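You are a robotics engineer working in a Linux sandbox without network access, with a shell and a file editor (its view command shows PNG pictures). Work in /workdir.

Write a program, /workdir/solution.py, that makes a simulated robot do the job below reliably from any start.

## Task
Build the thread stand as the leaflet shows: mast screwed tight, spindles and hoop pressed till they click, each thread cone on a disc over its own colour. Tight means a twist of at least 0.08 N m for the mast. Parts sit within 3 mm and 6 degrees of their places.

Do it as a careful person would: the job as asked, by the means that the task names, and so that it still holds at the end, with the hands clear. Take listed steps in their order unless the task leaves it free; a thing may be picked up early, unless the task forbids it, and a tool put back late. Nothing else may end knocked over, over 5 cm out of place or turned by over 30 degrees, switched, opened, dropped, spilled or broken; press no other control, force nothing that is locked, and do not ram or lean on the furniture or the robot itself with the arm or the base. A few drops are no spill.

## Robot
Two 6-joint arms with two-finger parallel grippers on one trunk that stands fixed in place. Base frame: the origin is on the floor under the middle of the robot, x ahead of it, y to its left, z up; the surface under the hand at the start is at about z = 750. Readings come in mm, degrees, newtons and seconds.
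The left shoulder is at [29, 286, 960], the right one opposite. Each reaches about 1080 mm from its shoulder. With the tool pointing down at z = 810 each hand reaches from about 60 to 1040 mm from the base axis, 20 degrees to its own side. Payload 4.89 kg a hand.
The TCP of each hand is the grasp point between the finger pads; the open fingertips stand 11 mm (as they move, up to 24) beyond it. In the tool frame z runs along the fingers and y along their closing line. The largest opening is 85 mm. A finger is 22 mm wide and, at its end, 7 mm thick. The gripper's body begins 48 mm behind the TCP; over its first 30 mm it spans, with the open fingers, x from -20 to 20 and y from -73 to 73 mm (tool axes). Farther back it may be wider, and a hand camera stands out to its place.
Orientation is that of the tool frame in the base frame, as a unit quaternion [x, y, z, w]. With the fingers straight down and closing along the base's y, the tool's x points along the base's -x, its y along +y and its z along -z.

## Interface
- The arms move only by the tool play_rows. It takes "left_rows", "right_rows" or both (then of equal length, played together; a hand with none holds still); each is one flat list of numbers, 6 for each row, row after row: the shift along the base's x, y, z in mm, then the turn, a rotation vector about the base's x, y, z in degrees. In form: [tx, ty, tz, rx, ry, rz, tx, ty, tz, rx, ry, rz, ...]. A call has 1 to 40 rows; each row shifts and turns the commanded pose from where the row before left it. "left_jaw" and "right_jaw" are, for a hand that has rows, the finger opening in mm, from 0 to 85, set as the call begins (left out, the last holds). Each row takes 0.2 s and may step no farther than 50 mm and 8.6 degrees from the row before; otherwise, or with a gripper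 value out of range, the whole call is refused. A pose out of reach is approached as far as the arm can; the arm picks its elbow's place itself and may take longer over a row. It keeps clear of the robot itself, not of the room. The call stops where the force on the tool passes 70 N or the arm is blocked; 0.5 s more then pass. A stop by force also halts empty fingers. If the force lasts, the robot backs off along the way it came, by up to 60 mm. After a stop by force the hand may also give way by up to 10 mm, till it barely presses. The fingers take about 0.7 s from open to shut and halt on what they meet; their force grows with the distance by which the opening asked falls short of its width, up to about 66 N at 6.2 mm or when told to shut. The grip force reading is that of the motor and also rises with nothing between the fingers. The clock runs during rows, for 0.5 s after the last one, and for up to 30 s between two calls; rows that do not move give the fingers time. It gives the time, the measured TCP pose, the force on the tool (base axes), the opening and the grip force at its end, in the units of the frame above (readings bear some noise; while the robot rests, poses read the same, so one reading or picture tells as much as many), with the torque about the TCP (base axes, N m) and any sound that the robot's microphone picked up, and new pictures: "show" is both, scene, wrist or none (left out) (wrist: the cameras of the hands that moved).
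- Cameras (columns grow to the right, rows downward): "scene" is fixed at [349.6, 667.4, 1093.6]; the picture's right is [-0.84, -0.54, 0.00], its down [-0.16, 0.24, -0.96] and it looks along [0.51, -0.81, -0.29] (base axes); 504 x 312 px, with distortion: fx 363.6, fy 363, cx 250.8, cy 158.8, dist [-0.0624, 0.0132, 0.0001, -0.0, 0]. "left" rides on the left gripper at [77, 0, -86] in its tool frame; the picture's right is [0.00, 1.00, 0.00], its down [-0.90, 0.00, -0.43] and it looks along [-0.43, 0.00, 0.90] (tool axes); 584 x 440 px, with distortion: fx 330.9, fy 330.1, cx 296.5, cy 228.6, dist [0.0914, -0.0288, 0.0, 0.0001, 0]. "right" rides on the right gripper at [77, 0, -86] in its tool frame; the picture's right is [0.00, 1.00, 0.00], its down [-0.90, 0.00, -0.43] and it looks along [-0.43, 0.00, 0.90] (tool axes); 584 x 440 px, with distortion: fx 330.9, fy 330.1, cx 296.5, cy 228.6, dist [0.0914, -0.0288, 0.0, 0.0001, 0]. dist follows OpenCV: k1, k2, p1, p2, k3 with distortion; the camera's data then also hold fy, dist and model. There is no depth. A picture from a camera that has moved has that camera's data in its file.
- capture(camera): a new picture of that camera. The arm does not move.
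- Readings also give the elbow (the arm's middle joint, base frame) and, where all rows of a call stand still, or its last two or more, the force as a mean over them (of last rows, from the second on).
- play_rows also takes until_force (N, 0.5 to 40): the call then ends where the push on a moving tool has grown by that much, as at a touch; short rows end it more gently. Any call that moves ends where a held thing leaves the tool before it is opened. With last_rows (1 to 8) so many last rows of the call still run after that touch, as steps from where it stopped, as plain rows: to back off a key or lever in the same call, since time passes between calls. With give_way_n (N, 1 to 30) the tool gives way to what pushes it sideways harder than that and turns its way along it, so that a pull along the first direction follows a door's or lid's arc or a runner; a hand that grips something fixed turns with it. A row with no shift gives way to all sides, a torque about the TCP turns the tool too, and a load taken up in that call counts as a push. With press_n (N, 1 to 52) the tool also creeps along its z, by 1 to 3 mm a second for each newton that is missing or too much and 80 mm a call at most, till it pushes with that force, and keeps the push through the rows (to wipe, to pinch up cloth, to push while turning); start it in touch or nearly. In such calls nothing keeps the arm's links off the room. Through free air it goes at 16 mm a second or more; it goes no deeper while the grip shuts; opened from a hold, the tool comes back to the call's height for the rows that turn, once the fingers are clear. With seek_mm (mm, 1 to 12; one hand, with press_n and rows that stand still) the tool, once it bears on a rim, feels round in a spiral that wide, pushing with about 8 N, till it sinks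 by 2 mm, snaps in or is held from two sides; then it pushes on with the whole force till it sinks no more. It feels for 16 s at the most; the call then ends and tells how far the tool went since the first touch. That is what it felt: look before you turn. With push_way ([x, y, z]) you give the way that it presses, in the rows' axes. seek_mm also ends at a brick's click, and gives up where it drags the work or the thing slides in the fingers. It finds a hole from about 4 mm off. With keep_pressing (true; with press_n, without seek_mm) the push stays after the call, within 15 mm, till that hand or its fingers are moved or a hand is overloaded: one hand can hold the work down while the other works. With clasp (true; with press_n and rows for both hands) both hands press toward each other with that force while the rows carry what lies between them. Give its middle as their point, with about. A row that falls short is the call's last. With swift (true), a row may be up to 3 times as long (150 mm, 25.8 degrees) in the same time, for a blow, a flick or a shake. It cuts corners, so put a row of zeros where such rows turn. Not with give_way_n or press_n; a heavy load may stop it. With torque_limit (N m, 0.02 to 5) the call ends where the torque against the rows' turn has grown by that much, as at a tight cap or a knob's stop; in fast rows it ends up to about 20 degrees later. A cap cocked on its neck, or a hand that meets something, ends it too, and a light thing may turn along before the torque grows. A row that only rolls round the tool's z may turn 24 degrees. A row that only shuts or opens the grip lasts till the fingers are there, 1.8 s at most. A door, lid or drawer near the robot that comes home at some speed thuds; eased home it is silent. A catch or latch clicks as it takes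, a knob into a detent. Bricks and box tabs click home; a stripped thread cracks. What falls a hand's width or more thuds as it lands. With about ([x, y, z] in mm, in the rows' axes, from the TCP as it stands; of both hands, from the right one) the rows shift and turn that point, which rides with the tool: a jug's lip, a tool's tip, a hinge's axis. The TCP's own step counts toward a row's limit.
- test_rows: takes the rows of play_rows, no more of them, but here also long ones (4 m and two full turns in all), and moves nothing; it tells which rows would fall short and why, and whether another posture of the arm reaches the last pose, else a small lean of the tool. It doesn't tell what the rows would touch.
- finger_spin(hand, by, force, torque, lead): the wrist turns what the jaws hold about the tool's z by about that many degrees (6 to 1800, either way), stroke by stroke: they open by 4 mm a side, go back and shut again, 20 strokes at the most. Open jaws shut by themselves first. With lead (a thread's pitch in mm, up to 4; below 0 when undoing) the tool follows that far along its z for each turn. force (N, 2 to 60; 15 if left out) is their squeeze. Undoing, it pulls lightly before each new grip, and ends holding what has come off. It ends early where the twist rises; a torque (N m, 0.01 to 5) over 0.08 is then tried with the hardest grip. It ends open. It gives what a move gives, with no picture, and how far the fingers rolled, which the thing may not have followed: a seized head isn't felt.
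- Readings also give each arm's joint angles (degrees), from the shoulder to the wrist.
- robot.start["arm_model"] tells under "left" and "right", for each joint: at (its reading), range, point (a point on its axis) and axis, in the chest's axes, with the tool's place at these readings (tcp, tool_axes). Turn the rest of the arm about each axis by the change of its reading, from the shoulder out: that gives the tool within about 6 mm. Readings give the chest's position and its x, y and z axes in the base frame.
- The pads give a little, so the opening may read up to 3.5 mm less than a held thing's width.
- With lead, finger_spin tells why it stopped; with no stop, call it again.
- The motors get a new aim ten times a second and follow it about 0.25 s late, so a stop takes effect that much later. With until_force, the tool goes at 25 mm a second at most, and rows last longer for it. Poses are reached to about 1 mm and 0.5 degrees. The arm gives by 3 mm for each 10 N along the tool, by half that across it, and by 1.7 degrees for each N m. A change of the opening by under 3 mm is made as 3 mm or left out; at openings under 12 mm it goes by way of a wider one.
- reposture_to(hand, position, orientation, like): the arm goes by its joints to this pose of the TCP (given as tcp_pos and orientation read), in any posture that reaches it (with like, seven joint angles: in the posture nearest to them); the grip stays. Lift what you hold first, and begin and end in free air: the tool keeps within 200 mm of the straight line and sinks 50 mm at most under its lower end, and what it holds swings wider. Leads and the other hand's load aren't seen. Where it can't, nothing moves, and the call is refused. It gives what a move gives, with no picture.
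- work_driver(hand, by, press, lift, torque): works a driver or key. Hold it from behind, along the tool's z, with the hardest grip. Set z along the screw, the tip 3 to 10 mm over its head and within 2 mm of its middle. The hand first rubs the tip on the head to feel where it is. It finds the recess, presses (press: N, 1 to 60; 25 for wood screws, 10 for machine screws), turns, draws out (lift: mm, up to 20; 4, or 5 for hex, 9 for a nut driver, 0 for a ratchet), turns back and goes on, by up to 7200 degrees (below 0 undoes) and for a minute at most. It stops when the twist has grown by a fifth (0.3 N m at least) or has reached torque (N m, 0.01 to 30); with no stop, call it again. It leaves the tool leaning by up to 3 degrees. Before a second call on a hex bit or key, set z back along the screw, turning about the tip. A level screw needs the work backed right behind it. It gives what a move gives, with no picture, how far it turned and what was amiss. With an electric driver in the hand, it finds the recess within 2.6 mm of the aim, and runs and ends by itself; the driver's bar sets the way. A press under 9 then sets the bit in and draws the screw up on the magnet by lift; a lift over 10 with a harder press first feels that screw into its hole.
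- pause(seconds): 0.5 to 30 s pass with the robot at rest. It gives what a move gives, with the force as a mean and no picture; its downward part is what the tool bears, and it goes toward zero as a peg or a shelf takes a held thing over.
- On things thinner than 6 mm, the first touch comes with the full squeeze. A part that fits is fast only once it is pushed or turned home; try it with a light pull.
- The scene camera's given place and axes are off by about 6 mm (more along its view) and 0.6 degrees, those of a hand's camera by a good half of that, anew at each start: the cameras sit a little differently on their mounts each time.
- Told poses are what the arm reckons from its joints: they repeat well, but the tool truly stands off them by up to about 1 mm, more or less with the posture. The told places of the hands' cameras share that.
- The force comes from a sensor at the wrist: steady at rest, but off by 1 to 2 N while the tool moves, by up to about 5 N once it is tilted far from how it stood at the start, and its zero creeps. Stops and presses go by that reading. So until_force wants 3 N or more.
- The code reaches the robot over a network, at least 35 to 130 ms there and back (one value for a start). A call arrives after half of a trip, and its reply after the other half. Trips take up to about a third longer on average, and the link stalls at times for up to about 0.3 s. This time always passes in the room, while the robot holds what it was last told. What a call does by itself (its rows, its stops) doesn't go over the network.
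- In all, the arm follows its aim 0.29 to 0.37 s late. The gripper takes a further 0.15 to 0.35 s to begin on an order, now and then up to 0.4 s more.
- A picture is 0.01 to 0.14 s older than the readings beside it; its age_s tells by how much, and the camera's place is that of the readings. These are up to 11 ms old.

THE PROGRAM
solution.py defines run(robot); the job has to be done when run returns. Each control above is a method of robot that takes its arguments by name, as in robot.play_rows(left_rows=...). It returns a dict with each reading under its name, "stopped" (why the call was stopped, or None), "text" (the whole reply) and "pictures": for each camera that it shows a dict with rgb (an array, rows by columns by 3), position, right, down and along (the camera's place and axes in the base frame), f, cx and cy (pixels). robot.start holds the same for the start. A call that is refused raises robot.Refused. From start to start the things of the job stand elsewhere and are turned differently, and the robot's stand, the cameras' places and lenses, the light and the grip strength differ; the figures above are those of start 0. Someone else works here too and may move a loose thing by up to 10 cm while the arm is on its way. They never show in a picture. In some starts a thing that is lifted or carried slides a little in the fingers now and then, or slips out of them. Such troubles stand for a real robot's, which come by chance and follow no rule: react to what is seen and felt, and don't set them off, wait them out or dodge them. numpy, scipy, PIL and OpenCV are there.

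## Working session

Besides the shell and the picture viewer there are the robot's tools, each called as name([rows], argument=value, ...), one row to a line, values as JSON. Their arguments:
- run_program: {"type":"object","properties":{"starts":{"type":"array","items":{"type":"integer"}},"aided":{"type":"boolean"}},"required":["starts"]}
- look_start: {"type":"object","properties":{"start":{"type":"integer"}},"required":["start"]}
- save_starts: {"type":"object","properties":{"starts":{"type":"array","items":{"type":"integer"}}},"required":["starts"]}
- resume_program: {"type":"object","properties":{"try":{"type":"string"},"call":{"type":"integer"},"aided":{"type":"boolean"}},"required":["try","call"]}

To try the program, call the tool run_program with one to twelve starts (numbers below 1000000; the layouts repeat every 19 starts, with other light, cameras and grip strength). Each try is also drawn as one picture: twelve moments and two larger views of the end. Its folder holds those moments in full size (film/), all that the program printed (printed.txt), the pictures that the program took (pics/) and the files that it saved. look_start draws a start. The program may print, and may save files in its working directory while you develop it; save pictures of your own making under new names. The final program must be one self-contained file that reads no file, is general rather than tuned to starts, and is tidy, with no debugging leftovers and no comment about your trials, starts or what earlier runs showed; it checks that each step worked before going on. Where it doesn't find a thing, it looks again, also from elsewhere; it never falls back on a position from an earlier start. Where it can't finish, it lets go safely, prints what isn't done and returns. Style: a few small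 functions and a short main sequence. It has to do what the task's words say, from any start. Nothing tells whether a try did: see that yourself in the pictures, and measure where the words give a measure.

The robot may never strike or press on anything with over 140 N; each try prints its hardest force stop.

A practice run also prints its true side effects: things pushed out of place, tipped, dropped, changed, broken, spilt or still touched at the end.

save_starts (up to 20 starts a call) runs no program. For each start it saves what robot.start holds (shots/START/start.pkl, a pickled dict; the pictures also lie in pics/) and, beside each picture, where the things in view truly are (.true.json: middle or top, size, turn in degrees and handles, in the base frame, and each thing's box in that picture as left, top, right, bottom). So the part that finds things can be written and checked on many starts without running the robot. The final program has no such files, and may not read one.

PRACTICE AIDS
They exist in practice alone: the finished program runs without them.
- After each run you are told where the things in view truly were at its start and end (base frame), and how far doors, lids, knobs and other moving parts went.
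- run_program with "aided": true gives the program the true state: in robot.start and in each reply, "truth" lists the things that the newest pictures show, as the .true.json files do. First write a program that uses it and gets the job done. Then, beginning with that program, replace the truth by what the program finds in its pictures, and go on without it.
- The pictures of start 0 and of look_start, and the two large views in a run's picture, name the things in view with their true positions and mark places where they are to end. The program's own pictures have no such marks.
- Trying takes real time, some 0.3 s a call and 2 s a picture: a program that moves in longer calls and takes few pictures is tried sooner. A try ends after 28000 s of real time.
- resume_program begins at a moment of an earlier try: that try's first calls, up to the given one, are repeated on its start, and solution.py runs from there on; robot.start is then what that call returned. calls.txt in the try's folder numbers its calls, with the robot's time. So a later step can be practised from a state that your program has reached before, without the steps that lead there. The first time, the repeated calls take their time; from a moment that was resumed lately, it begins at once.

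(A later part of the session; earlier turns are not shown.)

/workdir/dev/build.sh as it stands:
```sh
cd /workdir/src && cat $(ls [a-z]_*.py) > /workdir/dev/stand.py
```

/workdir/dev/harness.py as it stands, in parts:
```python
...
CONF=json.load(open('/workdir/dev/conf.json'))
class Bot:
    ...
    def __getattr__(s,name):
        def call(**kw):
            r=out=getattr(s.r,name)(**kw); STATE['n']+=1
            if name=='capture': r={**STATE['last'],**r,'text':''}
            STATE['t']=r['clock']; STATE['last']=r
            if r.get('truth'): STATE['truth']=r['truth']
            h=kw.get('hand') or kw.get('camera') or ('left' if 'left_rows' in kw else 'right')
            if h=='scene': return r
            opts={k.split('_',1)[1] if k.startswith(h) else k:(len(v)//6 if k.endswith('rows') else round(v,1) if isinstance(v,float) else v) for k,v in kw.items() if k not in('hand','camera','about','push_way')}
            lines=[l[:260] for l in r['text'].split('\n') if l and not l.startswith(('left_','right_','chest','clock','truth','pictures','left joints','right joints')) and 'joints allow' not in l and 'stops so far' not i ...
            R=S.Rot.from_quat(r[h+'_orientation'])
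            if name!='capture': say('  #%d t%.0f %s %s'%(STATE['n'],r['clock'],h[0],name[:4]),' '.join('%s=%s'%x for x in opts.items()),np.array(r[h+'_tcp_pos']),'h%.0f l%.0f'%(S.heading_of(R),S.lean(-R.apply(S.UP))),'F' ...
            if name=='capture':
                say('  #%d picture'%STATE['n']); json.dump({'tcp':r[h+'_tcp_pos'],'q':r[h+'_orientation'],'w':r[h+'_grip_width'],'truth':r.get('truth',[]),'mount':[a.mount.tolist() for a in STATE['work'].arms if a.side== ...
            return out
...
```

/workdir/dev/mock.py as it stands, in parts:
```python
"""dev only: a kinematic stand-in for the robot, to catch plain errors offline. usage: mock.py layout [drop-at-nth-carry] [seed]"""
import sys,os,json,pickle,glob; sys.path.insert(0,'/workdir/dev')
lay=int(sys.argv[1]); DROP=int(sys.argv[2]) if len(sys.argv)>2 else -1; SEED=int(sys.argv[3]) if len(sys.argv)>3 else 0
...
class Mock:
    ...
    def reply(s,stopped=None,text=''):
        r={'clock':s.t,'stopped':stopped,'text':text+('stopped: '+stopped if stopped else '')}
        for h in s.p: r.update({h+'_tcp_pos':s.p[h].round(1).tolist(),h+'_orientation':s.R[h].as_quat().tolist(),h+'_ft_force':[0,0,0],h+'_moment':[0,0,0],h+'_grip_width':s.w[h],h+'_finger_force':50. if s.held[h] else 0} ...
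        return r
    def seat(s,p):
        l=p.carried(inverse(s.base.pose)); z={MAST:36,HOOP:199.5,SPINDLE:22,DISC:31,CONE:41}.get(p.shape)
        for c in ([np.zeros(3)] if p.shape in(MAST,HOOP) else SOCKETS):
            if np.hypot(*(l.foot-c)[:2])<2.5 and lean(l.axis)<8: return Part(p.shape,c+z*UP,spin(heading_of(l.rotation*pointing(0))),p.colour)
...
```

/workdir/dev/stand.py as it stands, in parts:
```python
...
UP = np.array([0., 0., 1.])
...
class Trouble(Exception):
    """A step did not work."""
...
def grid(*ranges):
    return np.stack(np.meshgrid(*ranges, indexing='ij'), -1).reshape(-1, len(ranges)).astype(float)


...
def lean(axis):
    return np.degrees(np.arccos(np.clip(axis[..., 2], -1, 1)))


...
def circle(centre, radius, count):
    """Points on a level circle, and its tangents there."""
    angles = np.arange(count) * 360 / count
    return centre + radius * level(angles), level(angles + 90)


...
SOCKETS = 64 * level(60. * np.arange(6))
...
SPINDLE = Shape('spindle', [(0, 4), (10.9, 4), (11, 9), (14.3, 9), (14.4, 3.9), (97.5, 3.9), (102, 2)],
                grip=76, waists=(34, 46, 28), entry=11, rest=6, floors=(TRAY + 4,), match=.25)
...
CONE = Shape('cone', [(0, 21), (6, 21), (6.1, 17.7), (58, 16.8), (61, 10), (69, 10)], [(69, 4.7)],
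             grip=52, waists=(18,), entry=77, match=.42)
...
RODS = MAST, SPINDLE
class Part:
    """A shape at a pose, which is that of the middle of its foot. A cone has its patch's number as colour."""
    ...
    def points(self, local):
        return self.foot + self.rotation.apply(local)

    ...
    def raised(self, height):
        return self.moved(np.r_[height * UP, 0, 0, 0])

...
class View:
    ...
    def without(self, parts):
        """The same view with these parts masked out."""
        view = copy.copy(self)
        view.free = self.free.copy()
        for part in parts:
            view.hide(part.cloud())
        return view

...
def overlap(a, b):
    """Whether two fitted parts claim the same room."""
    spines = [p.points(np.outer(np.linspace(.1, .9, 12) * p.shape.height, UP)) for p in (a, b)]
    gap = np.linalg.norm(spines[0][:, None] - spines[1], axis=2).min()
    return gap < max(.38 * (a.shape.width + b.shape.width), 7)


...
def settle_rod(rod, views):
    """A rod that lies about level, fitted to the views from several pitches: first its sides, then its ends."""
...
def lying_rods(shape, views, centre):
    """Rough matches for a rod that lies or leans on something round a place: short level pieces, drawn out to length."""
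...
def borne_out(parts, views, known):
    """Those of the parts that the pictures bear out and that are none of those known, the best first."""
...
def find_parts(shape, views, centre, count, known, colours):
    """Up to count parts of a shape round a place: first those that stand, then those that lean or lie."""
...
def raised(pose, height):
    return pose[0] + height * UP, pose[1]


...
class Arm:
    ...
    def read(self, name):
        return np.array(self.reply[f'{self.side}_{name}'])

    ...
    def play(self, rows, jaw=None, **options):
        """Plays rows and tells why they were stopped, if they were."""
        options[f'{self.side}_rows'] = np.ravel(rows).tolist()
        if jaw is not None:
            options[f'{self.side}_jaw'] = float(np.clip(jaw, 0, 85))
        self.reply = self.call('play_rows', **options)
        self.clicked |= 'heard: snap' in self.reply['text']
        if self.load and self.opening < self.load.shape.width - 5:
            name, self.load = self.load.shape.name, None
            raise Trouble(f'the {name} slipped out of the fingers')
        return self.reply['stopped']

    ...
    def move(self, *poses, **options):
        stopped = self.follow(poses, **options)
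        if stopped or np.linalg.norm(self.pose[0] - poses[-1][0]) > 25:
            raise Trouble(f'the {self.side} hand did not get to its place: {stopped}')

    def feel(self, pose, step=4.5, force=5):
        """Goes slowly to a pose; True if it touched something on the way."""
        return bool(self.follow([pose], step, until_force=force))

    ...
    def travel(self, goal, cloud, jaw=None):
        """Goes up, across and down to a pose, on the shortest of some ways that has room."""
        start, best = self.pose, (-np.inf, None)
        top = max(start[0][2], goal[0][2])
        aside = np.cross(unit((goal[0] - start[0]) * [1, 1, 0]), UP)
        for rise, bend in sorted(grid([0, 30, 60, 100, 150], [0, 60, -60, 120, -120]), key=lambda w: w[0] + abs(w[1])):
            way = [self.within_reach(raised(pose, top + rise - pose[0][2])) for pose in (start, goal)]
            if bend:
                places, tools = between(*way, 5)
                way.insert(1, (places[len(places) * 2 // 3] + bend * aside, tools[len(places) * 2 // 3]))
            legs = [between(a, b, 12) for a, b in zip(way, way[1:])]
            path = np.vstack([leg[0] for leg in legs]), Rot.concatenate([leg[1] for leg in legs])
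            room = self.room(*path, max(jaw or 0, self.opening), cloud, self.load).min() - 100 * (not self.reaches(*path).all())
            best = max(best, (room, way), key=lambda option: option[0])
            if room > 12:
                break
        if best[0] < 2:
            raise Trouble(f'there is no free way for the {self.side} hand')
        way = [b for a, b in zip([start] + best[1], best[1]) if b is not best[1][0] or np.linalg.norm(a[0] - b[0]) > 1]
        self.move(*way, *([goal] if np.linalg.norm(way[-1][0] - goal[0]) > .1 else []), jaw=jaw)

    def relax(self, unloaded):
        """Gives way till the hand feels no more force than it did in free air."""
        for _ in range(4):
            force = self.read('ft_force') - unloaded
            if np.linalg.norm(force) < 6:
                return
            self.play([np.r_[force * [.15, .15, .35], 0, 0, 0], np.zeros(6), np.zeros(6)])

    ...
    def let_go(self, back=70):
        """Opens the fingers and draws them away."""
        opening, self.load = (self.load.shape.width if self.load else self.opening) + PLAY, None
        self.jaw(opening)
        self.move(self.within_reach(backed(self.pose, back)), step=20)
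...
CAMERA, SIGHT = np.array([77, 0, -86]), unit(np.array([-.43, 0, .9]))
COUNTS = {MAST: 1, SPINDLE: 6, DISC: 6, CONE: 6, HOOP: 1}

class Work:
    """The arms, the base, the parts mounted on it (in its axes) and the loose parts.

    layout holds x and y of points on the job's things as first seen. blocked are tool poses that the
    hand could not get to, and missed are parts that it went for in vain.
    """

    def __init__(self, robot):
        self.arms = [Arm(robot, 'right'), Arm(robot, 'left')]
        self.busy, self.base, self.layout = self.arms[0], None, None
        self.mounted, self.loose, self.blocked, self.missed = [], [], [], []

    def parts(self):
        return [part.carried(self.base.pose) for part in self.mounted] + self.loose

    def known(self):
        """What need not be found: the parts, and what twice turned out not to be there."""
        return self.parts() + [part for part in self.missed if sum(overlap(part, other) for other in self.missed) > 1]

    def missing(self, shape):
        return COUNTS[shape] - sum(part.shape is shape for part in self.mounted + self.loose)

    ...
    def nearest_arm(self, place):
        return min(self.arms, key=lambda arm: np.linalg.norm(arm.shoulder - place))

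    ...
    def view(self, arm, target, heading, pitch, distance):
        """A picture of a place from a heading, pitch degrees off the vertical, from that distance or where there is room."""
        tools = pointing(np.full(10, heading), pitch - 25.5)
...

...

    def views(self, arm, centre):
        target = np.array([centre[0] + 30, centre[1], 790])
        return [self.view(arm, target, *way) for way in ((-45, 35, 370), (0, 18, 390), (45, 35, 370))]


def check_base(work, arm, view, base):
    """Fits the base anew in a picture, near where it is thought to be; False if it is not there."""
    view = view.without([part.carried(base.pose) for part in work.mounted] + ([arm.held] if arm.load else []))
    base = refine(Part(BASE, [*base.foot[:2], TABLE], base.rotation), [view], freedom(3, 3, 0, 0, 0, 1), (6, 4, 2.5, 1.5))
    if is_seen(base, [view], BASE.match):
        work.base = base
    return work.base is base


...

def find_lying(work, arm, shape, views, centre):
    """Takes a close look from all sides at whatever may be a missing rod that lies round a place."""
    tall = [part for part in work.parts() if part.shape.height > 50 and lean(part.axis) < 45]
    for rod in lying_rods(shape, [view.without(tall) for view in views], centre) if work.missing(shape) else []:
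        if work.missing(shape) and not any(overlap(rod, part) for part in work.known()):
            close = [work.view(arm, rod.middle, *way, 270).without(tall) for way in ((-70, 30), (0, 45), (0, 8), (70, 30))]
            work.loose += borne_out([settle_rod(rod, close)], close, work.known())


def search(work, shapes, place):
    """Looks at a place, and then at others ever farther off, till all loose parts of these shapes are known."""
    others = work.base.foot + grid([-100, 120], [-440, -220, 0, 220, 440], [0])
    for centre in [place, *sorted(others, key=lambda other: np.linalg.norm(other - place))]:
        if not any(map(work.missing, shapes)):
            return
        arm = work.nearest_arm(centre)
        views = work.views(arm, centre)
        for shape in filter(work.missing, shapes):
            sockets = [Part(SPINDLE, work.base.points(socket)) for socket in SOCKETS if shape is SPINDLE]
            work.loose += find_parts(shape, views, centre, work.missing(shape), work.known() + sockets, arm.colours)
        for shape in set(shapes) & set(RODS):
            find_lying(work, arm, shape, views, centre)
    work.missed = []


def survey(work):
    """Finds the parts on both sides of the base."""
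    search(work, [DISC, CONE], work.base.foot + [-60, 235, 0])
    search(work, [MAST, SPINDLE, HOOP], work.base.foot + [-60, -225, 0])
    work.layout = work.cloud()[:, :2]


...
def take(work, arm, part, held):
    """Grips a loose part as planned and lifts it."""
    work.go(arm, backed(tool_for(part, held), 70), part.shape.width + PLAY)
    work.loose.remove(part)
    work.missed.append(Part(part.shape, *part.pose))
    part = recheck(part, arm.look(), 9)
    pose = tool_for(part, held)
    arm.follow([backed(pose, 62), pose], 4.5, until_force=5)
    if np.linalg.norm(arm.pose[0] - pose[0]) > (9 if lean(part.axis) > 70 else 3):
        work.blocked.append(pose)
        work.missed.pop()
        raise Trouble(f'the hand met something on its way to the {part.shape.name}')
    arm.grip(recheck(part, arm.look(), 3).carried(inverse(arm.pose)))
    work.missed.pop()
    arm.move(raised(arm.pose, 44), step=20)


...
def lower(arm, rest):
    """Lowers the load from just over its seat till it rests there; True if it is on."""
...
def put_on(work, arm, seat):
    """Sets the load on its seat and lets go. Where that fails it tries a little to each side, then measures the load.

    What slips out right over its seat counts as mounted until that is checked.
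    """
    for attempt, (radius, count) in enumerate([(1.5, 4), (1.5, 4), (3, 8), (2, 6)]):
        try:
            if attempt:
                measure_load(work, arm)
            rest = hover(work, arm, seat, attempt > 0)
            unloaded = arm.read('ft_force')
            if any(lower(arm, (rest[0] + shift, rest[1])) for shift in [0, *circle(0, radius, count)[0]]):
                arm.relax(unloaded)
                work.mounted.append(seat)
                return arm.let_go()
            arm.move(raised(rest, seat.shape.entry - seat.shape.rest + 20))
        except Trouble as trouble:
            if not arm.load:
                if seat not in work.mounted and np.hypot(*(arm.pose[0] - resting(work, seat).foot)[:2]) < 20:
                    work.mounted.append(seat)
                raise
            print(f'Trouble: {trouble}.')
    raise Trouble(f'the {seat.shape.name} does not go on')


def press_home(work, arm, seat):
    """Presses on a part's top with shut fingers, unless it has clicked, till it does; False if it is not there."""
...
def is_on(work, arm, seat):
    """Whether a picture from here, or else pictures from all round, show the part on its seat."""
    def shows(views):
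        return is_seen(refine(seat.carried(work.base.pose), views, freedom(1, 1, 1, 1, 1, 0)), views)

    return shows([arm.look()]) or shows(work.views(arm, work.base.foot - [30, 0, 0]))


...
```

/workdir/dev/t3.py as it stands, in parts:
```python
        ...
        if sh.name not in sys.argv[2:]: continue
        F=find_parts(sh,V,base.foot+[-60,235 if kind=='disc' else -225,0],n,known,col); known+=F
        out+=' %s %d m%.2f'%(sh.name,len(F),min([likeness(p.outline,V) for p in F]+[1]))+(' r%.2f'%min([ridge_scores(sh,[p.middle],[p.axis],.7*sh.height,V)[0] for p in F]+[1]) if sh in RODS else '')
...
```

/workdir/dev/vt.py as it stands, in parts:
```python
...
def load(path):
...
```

```bash
cd /workdir; cat > dev/ed.py <<'EOF'
A,B,C,D,E,F=('/workdir/src/%s.py'%n for n in ('a_head','b_parts','c_see','d_find','e_arm','f_job'))
def sub(f,a,b):
    s=open(f).read(); assert s.count(a)==1,(f,a,s.count(a)); open(f,'w').write(s.replace(a,b))
def put(f,start,end,text):
    s=open(f).read(); a=s.index(start); b=s.index(end,a+1); open(f,'w').write(s[:a]+text+s[b:])
EOF
cat > tmp/e.py <<'EOF'
import sys; sys.path.insert(0,'/workdir/dev')
from ed import *
sub(E,"if self.load and self.opening < self.load.shape.width - 5:","if self.load and (self.opening < self.load.shape.width - 5 or 'left the tool' in self.reply['text']):")
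sub(E,""" > .1 else []), jaw=jaw)
""",""" > .1 else []), jaw=jaw)
        if np.linalg.norm(self.read('ft_force')) > 18:
            self.move(raised(self.pose, 40))
            raise Trouble(f'the {self.side} hand met something')
""")
sub(F,"""    hand could not get to, and missed are parts that it went for in vain.
""","""    hand could not get to, missed are parts that it went for in vain, and rounds counts the fruitless searches.
""")
sub(F,"self.busy, self.base, self.layout = self.arms[0], None, None","self.busy, self.base, self.layout, self.rounds = self.arms[0], None, None, 0")
put(F,"    def views(self, arm, centre):","def check_base",'''    def views(self, arm, target, ways):
        """Pictures of a place from these ways, which differ from one round of searching to the next."""
        aside = (0, 20, -20)[self.rounds % 3]
        return [self.view(arm, target, heading + aside, pitch, distance) for heading, pitch, distance in ways]

    def masked(self, views):
        """The views without the known parts that stand tall."""
        tall = [part for part in self.parts() if part.shape.height > 50 and lean(part.axis) < 45]
        return [view.without(tall) for view in views]


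''')
sub(F,"""COUNTS = {""","""WIDE, CLOSE = ((-45, 35, 370), (0, 18, 390), (45, 35, 370)), ((-70, 30, 270), (0, 45, 270), (0, 8, 270), (70, 30, 270))
COUNTS = {""")
put(F,"def find_lying","def survey",'''def find_lying(work, arm, shape, views, centre):
    """Takes a close look from all sides at whatever may be a missing rod that lies round a place."""
    for rod in lying_rods(shape, work.masked(views), centre) if work.missing(shape) else []:
        if work.missing(shape) and not any(overlap(rod, part) for part in work.known()):
            close = work.masked(work.views(arm, rod.middle, CLOSE))
            work.loose += borne_out([settle_rod(rod, close)], close, work.known())


def search(work, shapes, place):
    """Looks at a place, and then at others ever farther off, till all loose parts of these shapes are known."""
    others = work.base.foot + grid([-100, 120], [-440, -220, 0, 220, 440], [0])
    for centre in [place, *sorted(others, key=lambda other: np.linalg.norm(other - place))]:
        if not any(map(work.missing, shapes)):
            return
        arm = work.nearest_arm(centre)
        views = work.views(arm, centre + [30, 0, 40], WIDE)
        for shape in filter(work.missing, shapes):
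            sockets = [Part(CONE, work.base.points(socket)) for socket in SOCKETS if shape is SPINDLE]
            clear = work.masked(views) if shape in RODS else views
            work.loose += find_parts(shape, clear, centre, work.missing(shape), work.known() + sockets, arm.colours)
        for shape in filter(RODS.__contains__, shapes):
            find_lying(work, arm, shape, views, centre)
    work.missed, work.rounds = [], work.rounds + 1


''')
sub(F,"shows(work.views(arm, work.base.foot - [30, 0, 0]))","shows(work.views(arm, work.base.foot + 40 * UP, WIDE))")
sub(F,"""    work.missed.pop()
    arm.move(raised(arm.pose, 44), step=20)
""","""    if arm.feel(raised(arm.origin, 12), force=12):
        arm.load = None
        raise Trouble(f'the {part.shape.name} is stuck')
    work.missed.pop()
    arm.move(raised(arm.origin, 44), step=20)
""")
sub(F,"""            if any(lower(arm, (rest[0] + shift, rest[1])) for shift in [0, *circle(0, radius, count)[0]]):
                arm.relax(unloaded)
                work.mounted.append(seat)
                return arm.let_go()
            arm.move(raised(rest, seat.shape.entry - seat.shape.rest + 20))
""","""            is_down = any(lower(arm, (rest[0] + shift, rest[1])) for shift in [0, *circle(0, radius, count)[0]])
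            if is_down or arm.feel(raised(rest, seat.shape.entry - seat.shape.rest + 20), force=12):
                arm.relax(unloaded)
                work.mounted.append(seat)
                return arm.let_go()
""")
sub(F,"""            print(f'Trouble: {trouble}.')
    return False
""","""            print(f'Trouble: {trouble}.')
            if work.rounds > 3:
                break
    return False
""")
sub(D,"""    return gap < max(.38 * (a.shape.width + b.shape.width), 7)""","""    return gap < max(.38 * (a.shape.width + b.shape.width), 7 if lean(a.axis) + lean(b.axis) > 20 else 14)""")
sub('/workdir/dev/harness.py',"""            STATE['t']=r['clock']; STATE['last']=r
""","""            STATE['t']=r['clock']; STATE['last']=r
            if r['clock']>CONF.get('limit',3000): raise RuntimeError('cut off')
""")
EOF
python3 tmp/e.py; sh dev/build.sh; echo '{}' > dev/conf.json; cat dev/mock.py | head -80; grep -h "EMPTY" runs/02*/log.txt | head
```

```text
"""dev only: a kinematic stand-in for the robot, to catch plain errors offline. usage: mock.py layout [drop-at-nth-carry] [seed]"""
import sys,os,json,pickle,glob; sys.path.insert(0,'/workdir/dev')
lay=int(sys.argv[1]); DROP=int(sys.argv[2]) if len(sys.argv)>2 else -1; SEED=int(sys.argv[3]) if len(sys.argv)>3 else 0
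os.makedirs('/workdir/tmp/m%d_%d_%d'%(lay,DROP,SEED),exist_ok=True); os.chdir('/workdir/tmp/m%d_%d_%d'%(lay,DROP,SEED))
import numpy as np, cv2, harness; cv2.setNumThreads(1)
from stand import *
rng=np.random.default_rng(SEED)
NAMES=['green','cream','red','blue','purple','yellow']; COL=[(45,110,55),(200,190,165),(165,40,40),(35,80,165),(100,45,135),(190,160,35)]
class Mock:
    class Refused(Exception): pass
    def __init__(s):
        st=pickle.load(open('/workdir/shots/%d/start.pkl'%lay,'rb')); T={}
        for f in glob.glob('/workdir/shots/%d/pics/*.true.json'%lay):
            d=json.load(open(f)); d=d if isinstance(d,list) else [v for v in d.values() if isinstance(v,list)][0]
            for t in d: T[t['name'],tuple(t['centre'])]=t
        s.parts=[]
        for t in T.values():
            c=np.array(t['centre'])
            if 'base' in t['name']: s.base=Part(BASE,[*c[:2],750],spin(t['yaw']))
            elif 'spindle' in t['name']: s.parts+=[Part(SPINDLE,[c[0]+d,c[1],762]) for d in (0,55)]
            else:
                sh=DISC if 'disc' in t['name'] else CONE; ax=UP
                if t['tilt']: ax=turn(t['tilt']*level((185. if t['tilt']>80 else 170. if sh is CONE or c[1]>250 else 0.)+(180 if t['tilt']>80 else 0))).apply(UP)
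                s.parts.append(Part(sh,c-ax*sh.height/2,swing(ax),None if sh is DISC else NAMES.index(t['name'].split()[0])))
        m=np.mean([p.foot for p in s.parts if p.shape is SPINDLE],0); l=np.median([p.foot for p in s.parts if p.shape in(DISC,CONE)],0)
        s.parts+=[Part(MAST,[m[0]+92.5,m[1],758]),Part(HOOP,[m[0]-150+rng.uniform(-20,20),m[1]+rng.uniform(-80,85),758],spin(rng.uniform(0,120)))]
        s.trays=[(m[0]-200,m[0]+125,m[1]-95,m[1]+95),(l[0]-150,l[0]+150,l[1]-100,l[1]+100)]
        s.p={h:np.array(st[h+'_tcp_pos'],float) for h in('left','right')}; s.R={h:Rot.from_quat(st[h+'_orientation']) for h in s.p}; s.w={h:85. for h in s.p}; s.ask=dict(s.w)
        s.held={h:None for h in s.p}; s.t=0; s.on=[]; s.carries=0; s.st=st; s.minroom=99
        s.start={**st,**s.reply()}; s.arm={h:Arm(s,h) for h in s.p}
    def all(s): return s.parts+[p.carried(s.base.pose) for p in s.on]+[p.carried((s.p[h],s.R[h])) for h,p in s.held.items() if p and p.shape is not BASE]
    def reply(s,stopped=None,text=''):
        r={'clock':s.t,'stopped':stopped,'text':text+('stopped: '+stopped if stopped else '')}
        for h in s.p: r.update({h+'_tcp_pos':s.p[h].round(1).tolist(),h+'_orientation':s.R[h].as_quat().tolist(),h+'_ft_force':[0,0,0],h+'_moment':[0,0,0],h+'_grip_width':s.w[h],h+'_finger_force':50. if s.held[h] else 0})
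        return r
    def seat(s,p):
        l=p.carried(inverse(s.base.pose)); z={MAST:36,HOOP:199.5,SPINDLE:22,DISC:31,CONE:41}.get(p.shape)
        for c in ([np.zeros(3)] if p.shape in(MAST,HOOP) else SOCKETS):
            if np.hypot(*(l.foot-c)[:2])<2.5 and lean(l.axis)<8: return Part(p.shape,c+z*UP,spin(heading_of(l.rotation*pointing(0))),p.colour)
    def floor(s,p):
        return 764.5 if np.hypot(*(p.middle-s.base.foot)[:2])<100 else 758 if any(a<p.middle[0]<b and c<p.middle[1]<d for a,b,c,d in s.trays) else 750
    def jaw(s,h,w):
        pose=s.p[h],s.R[h]; s.ask[h]=w
        if s.held[h] and w>s.w[h]:
            p=s.held[h].carried(pose); s.held[h]=None
            if any(s.held.values()): pass
            elif p.shape is BASE: s.base=Part(BASE,[*p.foot[:2],750],spin(heading_of(p.rotation*pointing(0))))
            elif s.seat(p): s.on.append(s.seat(p))
            else: s.parts.append(p.moved(np.r_[0,0,s.floor(p)-p.cloud()[:,2].min(),0,0,0]) if p.shape is not SPINDLE or lean(p.axis)>20 else p); harness.say('MOCK set down',harness.P(p))
        elif not s.held[h] and w<s.w[h]:
            for p in s.parts+[s.base]+[q.carried((s.p[k],s.R[k])) for k,q in s.held.items() if q]:
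                l=p.carried(inverse(pose)); q=l.points(np.outer(np.arange(15 if p is s.base else 0,p.shape.height+.1),UP))
                ok=(np.abs(q[:,0])<11)&(np.abs(q[:,1])<s.w[h]/2)&(q[:,2]<fingertip(p.shape.width))&(q[:,2]>-12)
                if ok.sum()>2 and w<p.shape.width<s.w[h]:
                    s.held[h]=l.moved(np.r_[0,-q[ok,1].mean(),0,0,0,0]); s.w[h]=float(p.shape.width)
                    if p is not s.base: s.parts=[x for x in s.parts if x is not p]; s.carries+=1; s.dropat=rng.uniform(1,6)+s.t if s.carries==DROP else 1e9
                    return
        if not s.held[h]: s.w[h]=max(w,16.) if any(p.shape is MAST for p in s.on) and np.linalg.norm(s.p[h]-s.base.foot-190*UP)<10 and w>0 else w
    def play_rows(s,seek_mm=None,until_force=None,press_n=None,about=None,push_way=None,torque_limit=None,**kw):
        h='left' if 'left_rows' in kw else 'right'; rows=np.reshape(kw[h+'_rows'],(-1,6))
        if len(rows)>40 or np.linalg.norm(rows[:,:3],axis=1).max()>50 or np.linalg.norm(rows[:,3:],axis=1).max()>8.6: raise s.Refused('rows')
        if h+'_jaw' in kw: s.jaw(h,kw[h+'_jaw'])
        s.t+=.5
        if press_n: return s.reply(text='heard: snap' if press_n>20 else '')
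        if until_force and s.w[h]==0 and not s.held[h]: return s.reply('touch')
        a=None if about is None else s.R[h].inv().apply(about)
        for r in rows:
            s.t+=.2; R=turn(r[3:])*s.R[h]; p=s.p[h]+r[:3]
            if a is not None: p=p+s.R[h].apply(a)-R.apply(a)
            st=np.linalg.norm(s.arm[h].wrist(p,R)[0]-s.arm[h].shoulder)
            if st>815: return s.reply('out of reach')
            c=s.held[h] and s.held[h].carried((p,R))
            if c and c.shape is not BASE and until_force:
                low=(s.seat(c).foot[2]+750-c.foot[2]) if s.seat(c) else s.floor(c)-c.cloud()[:,2].min()
                if r[2]<0 and low>0: s.p[h]=p+low*UP; return s.reply('touch')
                if r[2]>0 and c.shape is MAST and s.seat(c): return s.reply('touch')
            s.p[h],s.R[h]=p,R
            if c and c.shape is BASE: s.base=c
            if c and c.shape is not BASE and s.t>s.dropat and not s.seat(c):
                s.held[h]=None; s.w[h]=s.ask[h]; ax=UP if c.shape in(DISC,HOOP) else level(rng.uniform(0,360))
```

```bash
cd /workdir; sed -i 's/F=find_parts(sh,V,base.foot/F=find_parts(sh,[v.without([p for p in known if p.shape.height>50 and sh in RODS]) for v in V],base.foot/' dev/t3.py; (dev/py dev/mock.py 11 3 1 > tmp/mock.txt 2>&1 &) ; for k in 0 1; do RUNS='02[12]*' dev/py dev/t3.py $k mast spindle; done; sleep 200; cat tmp/mock.txt; tail -3 tmp/m11_3_1/log.txt | cut -c1-200
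```

```text
start76 0  mast 1 m0.43 r0.56 spindle 6 m0.33 r0.24 5s
start78 2  mast 1 m0.46 r0.48 spindle 6 m0.41 r0.20 5s
start80 4  mast 1 m0.49 r0.55 spindle 6 m0.38 r0.30 5s
start82 6  mast 1 m0.45 r0.45 spindle 6 m0.45 r0.27 5s
start84 8  mast 1 m0.41 r0.35 spindle 6 m0.36 r0.30 5s
start86 10  mast 1 m0.52 r0.52 spindle 6 m0.41 r0.22 5s
start88 12  mast 1 m0.38 r0.18 spindle 6 m0.32 r0.24 6s
start90 14  mast 1 m0.41 r0.35 spindle 6 m0.35 r0.15 5s
start92 16  mast 1 m0.38 r0.52 spindle 6 m0.38 r0.26 5s
start94 18  mast 1 m0.42 r0.45 spindle 6 m0.33 r0.30 5s
start106 11  mast 1 m0.43 r0.35 spindle 6 m0.37 r0.32 6s
start107 12  mast 1 m0.40 r0.19 spindle 6 m0.31 r0.25 5s
start110 15  mast 1 m0.39 r0.31 spindle 6 m0.36 r0.26 6s
start112 17  mast 1 m0.43 r0.34 spindle 6 m0.40 r0.32 6s
start113 18  mast 1 m0.44 r0.37 spindle 6 m0.37 r0.26 6s
start96 1  mast 1 m0.50 r0.61 spindle 6 m0.42 r0.24 6s
start97 2  mast 1 m0.47 r0.51 spindle 6 m0.43 r0.25 8s
start99 4  mast 1 m0.49 r0.56 spindle 6 m0.41 r0.34 6s
t230 Trouble: the spindle slipped out of the fingers.
t790 The stand is built.
layout 11 3 1 parts 20 mounted 20 OK sim 798 tight 15
  #423 t793 r play rows=6 [ 728.0   19.9 1121.5] h15 l0 F [0 0 0] Mz 0 w 56.0 0 
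  #424 t798 r play rows=21 [ 500.0 -419.9 1080.0] h0 l0 F [0 0 0] Mz 0 w 56.0 0 
END real 88 cpu 74 sim 798
```

```bash
cd /workdir; sh dev/build.sh; cat dev/conf.json; cat solution.py; dev/py -c "import sys; sys.path.insert(0,'dev'); import stand; print('ok')"; pgrep -fa mock | head
```

```text
{}
import sys; sys.path.insert(0,'/workdir/dev')
from harness import run
ok
```

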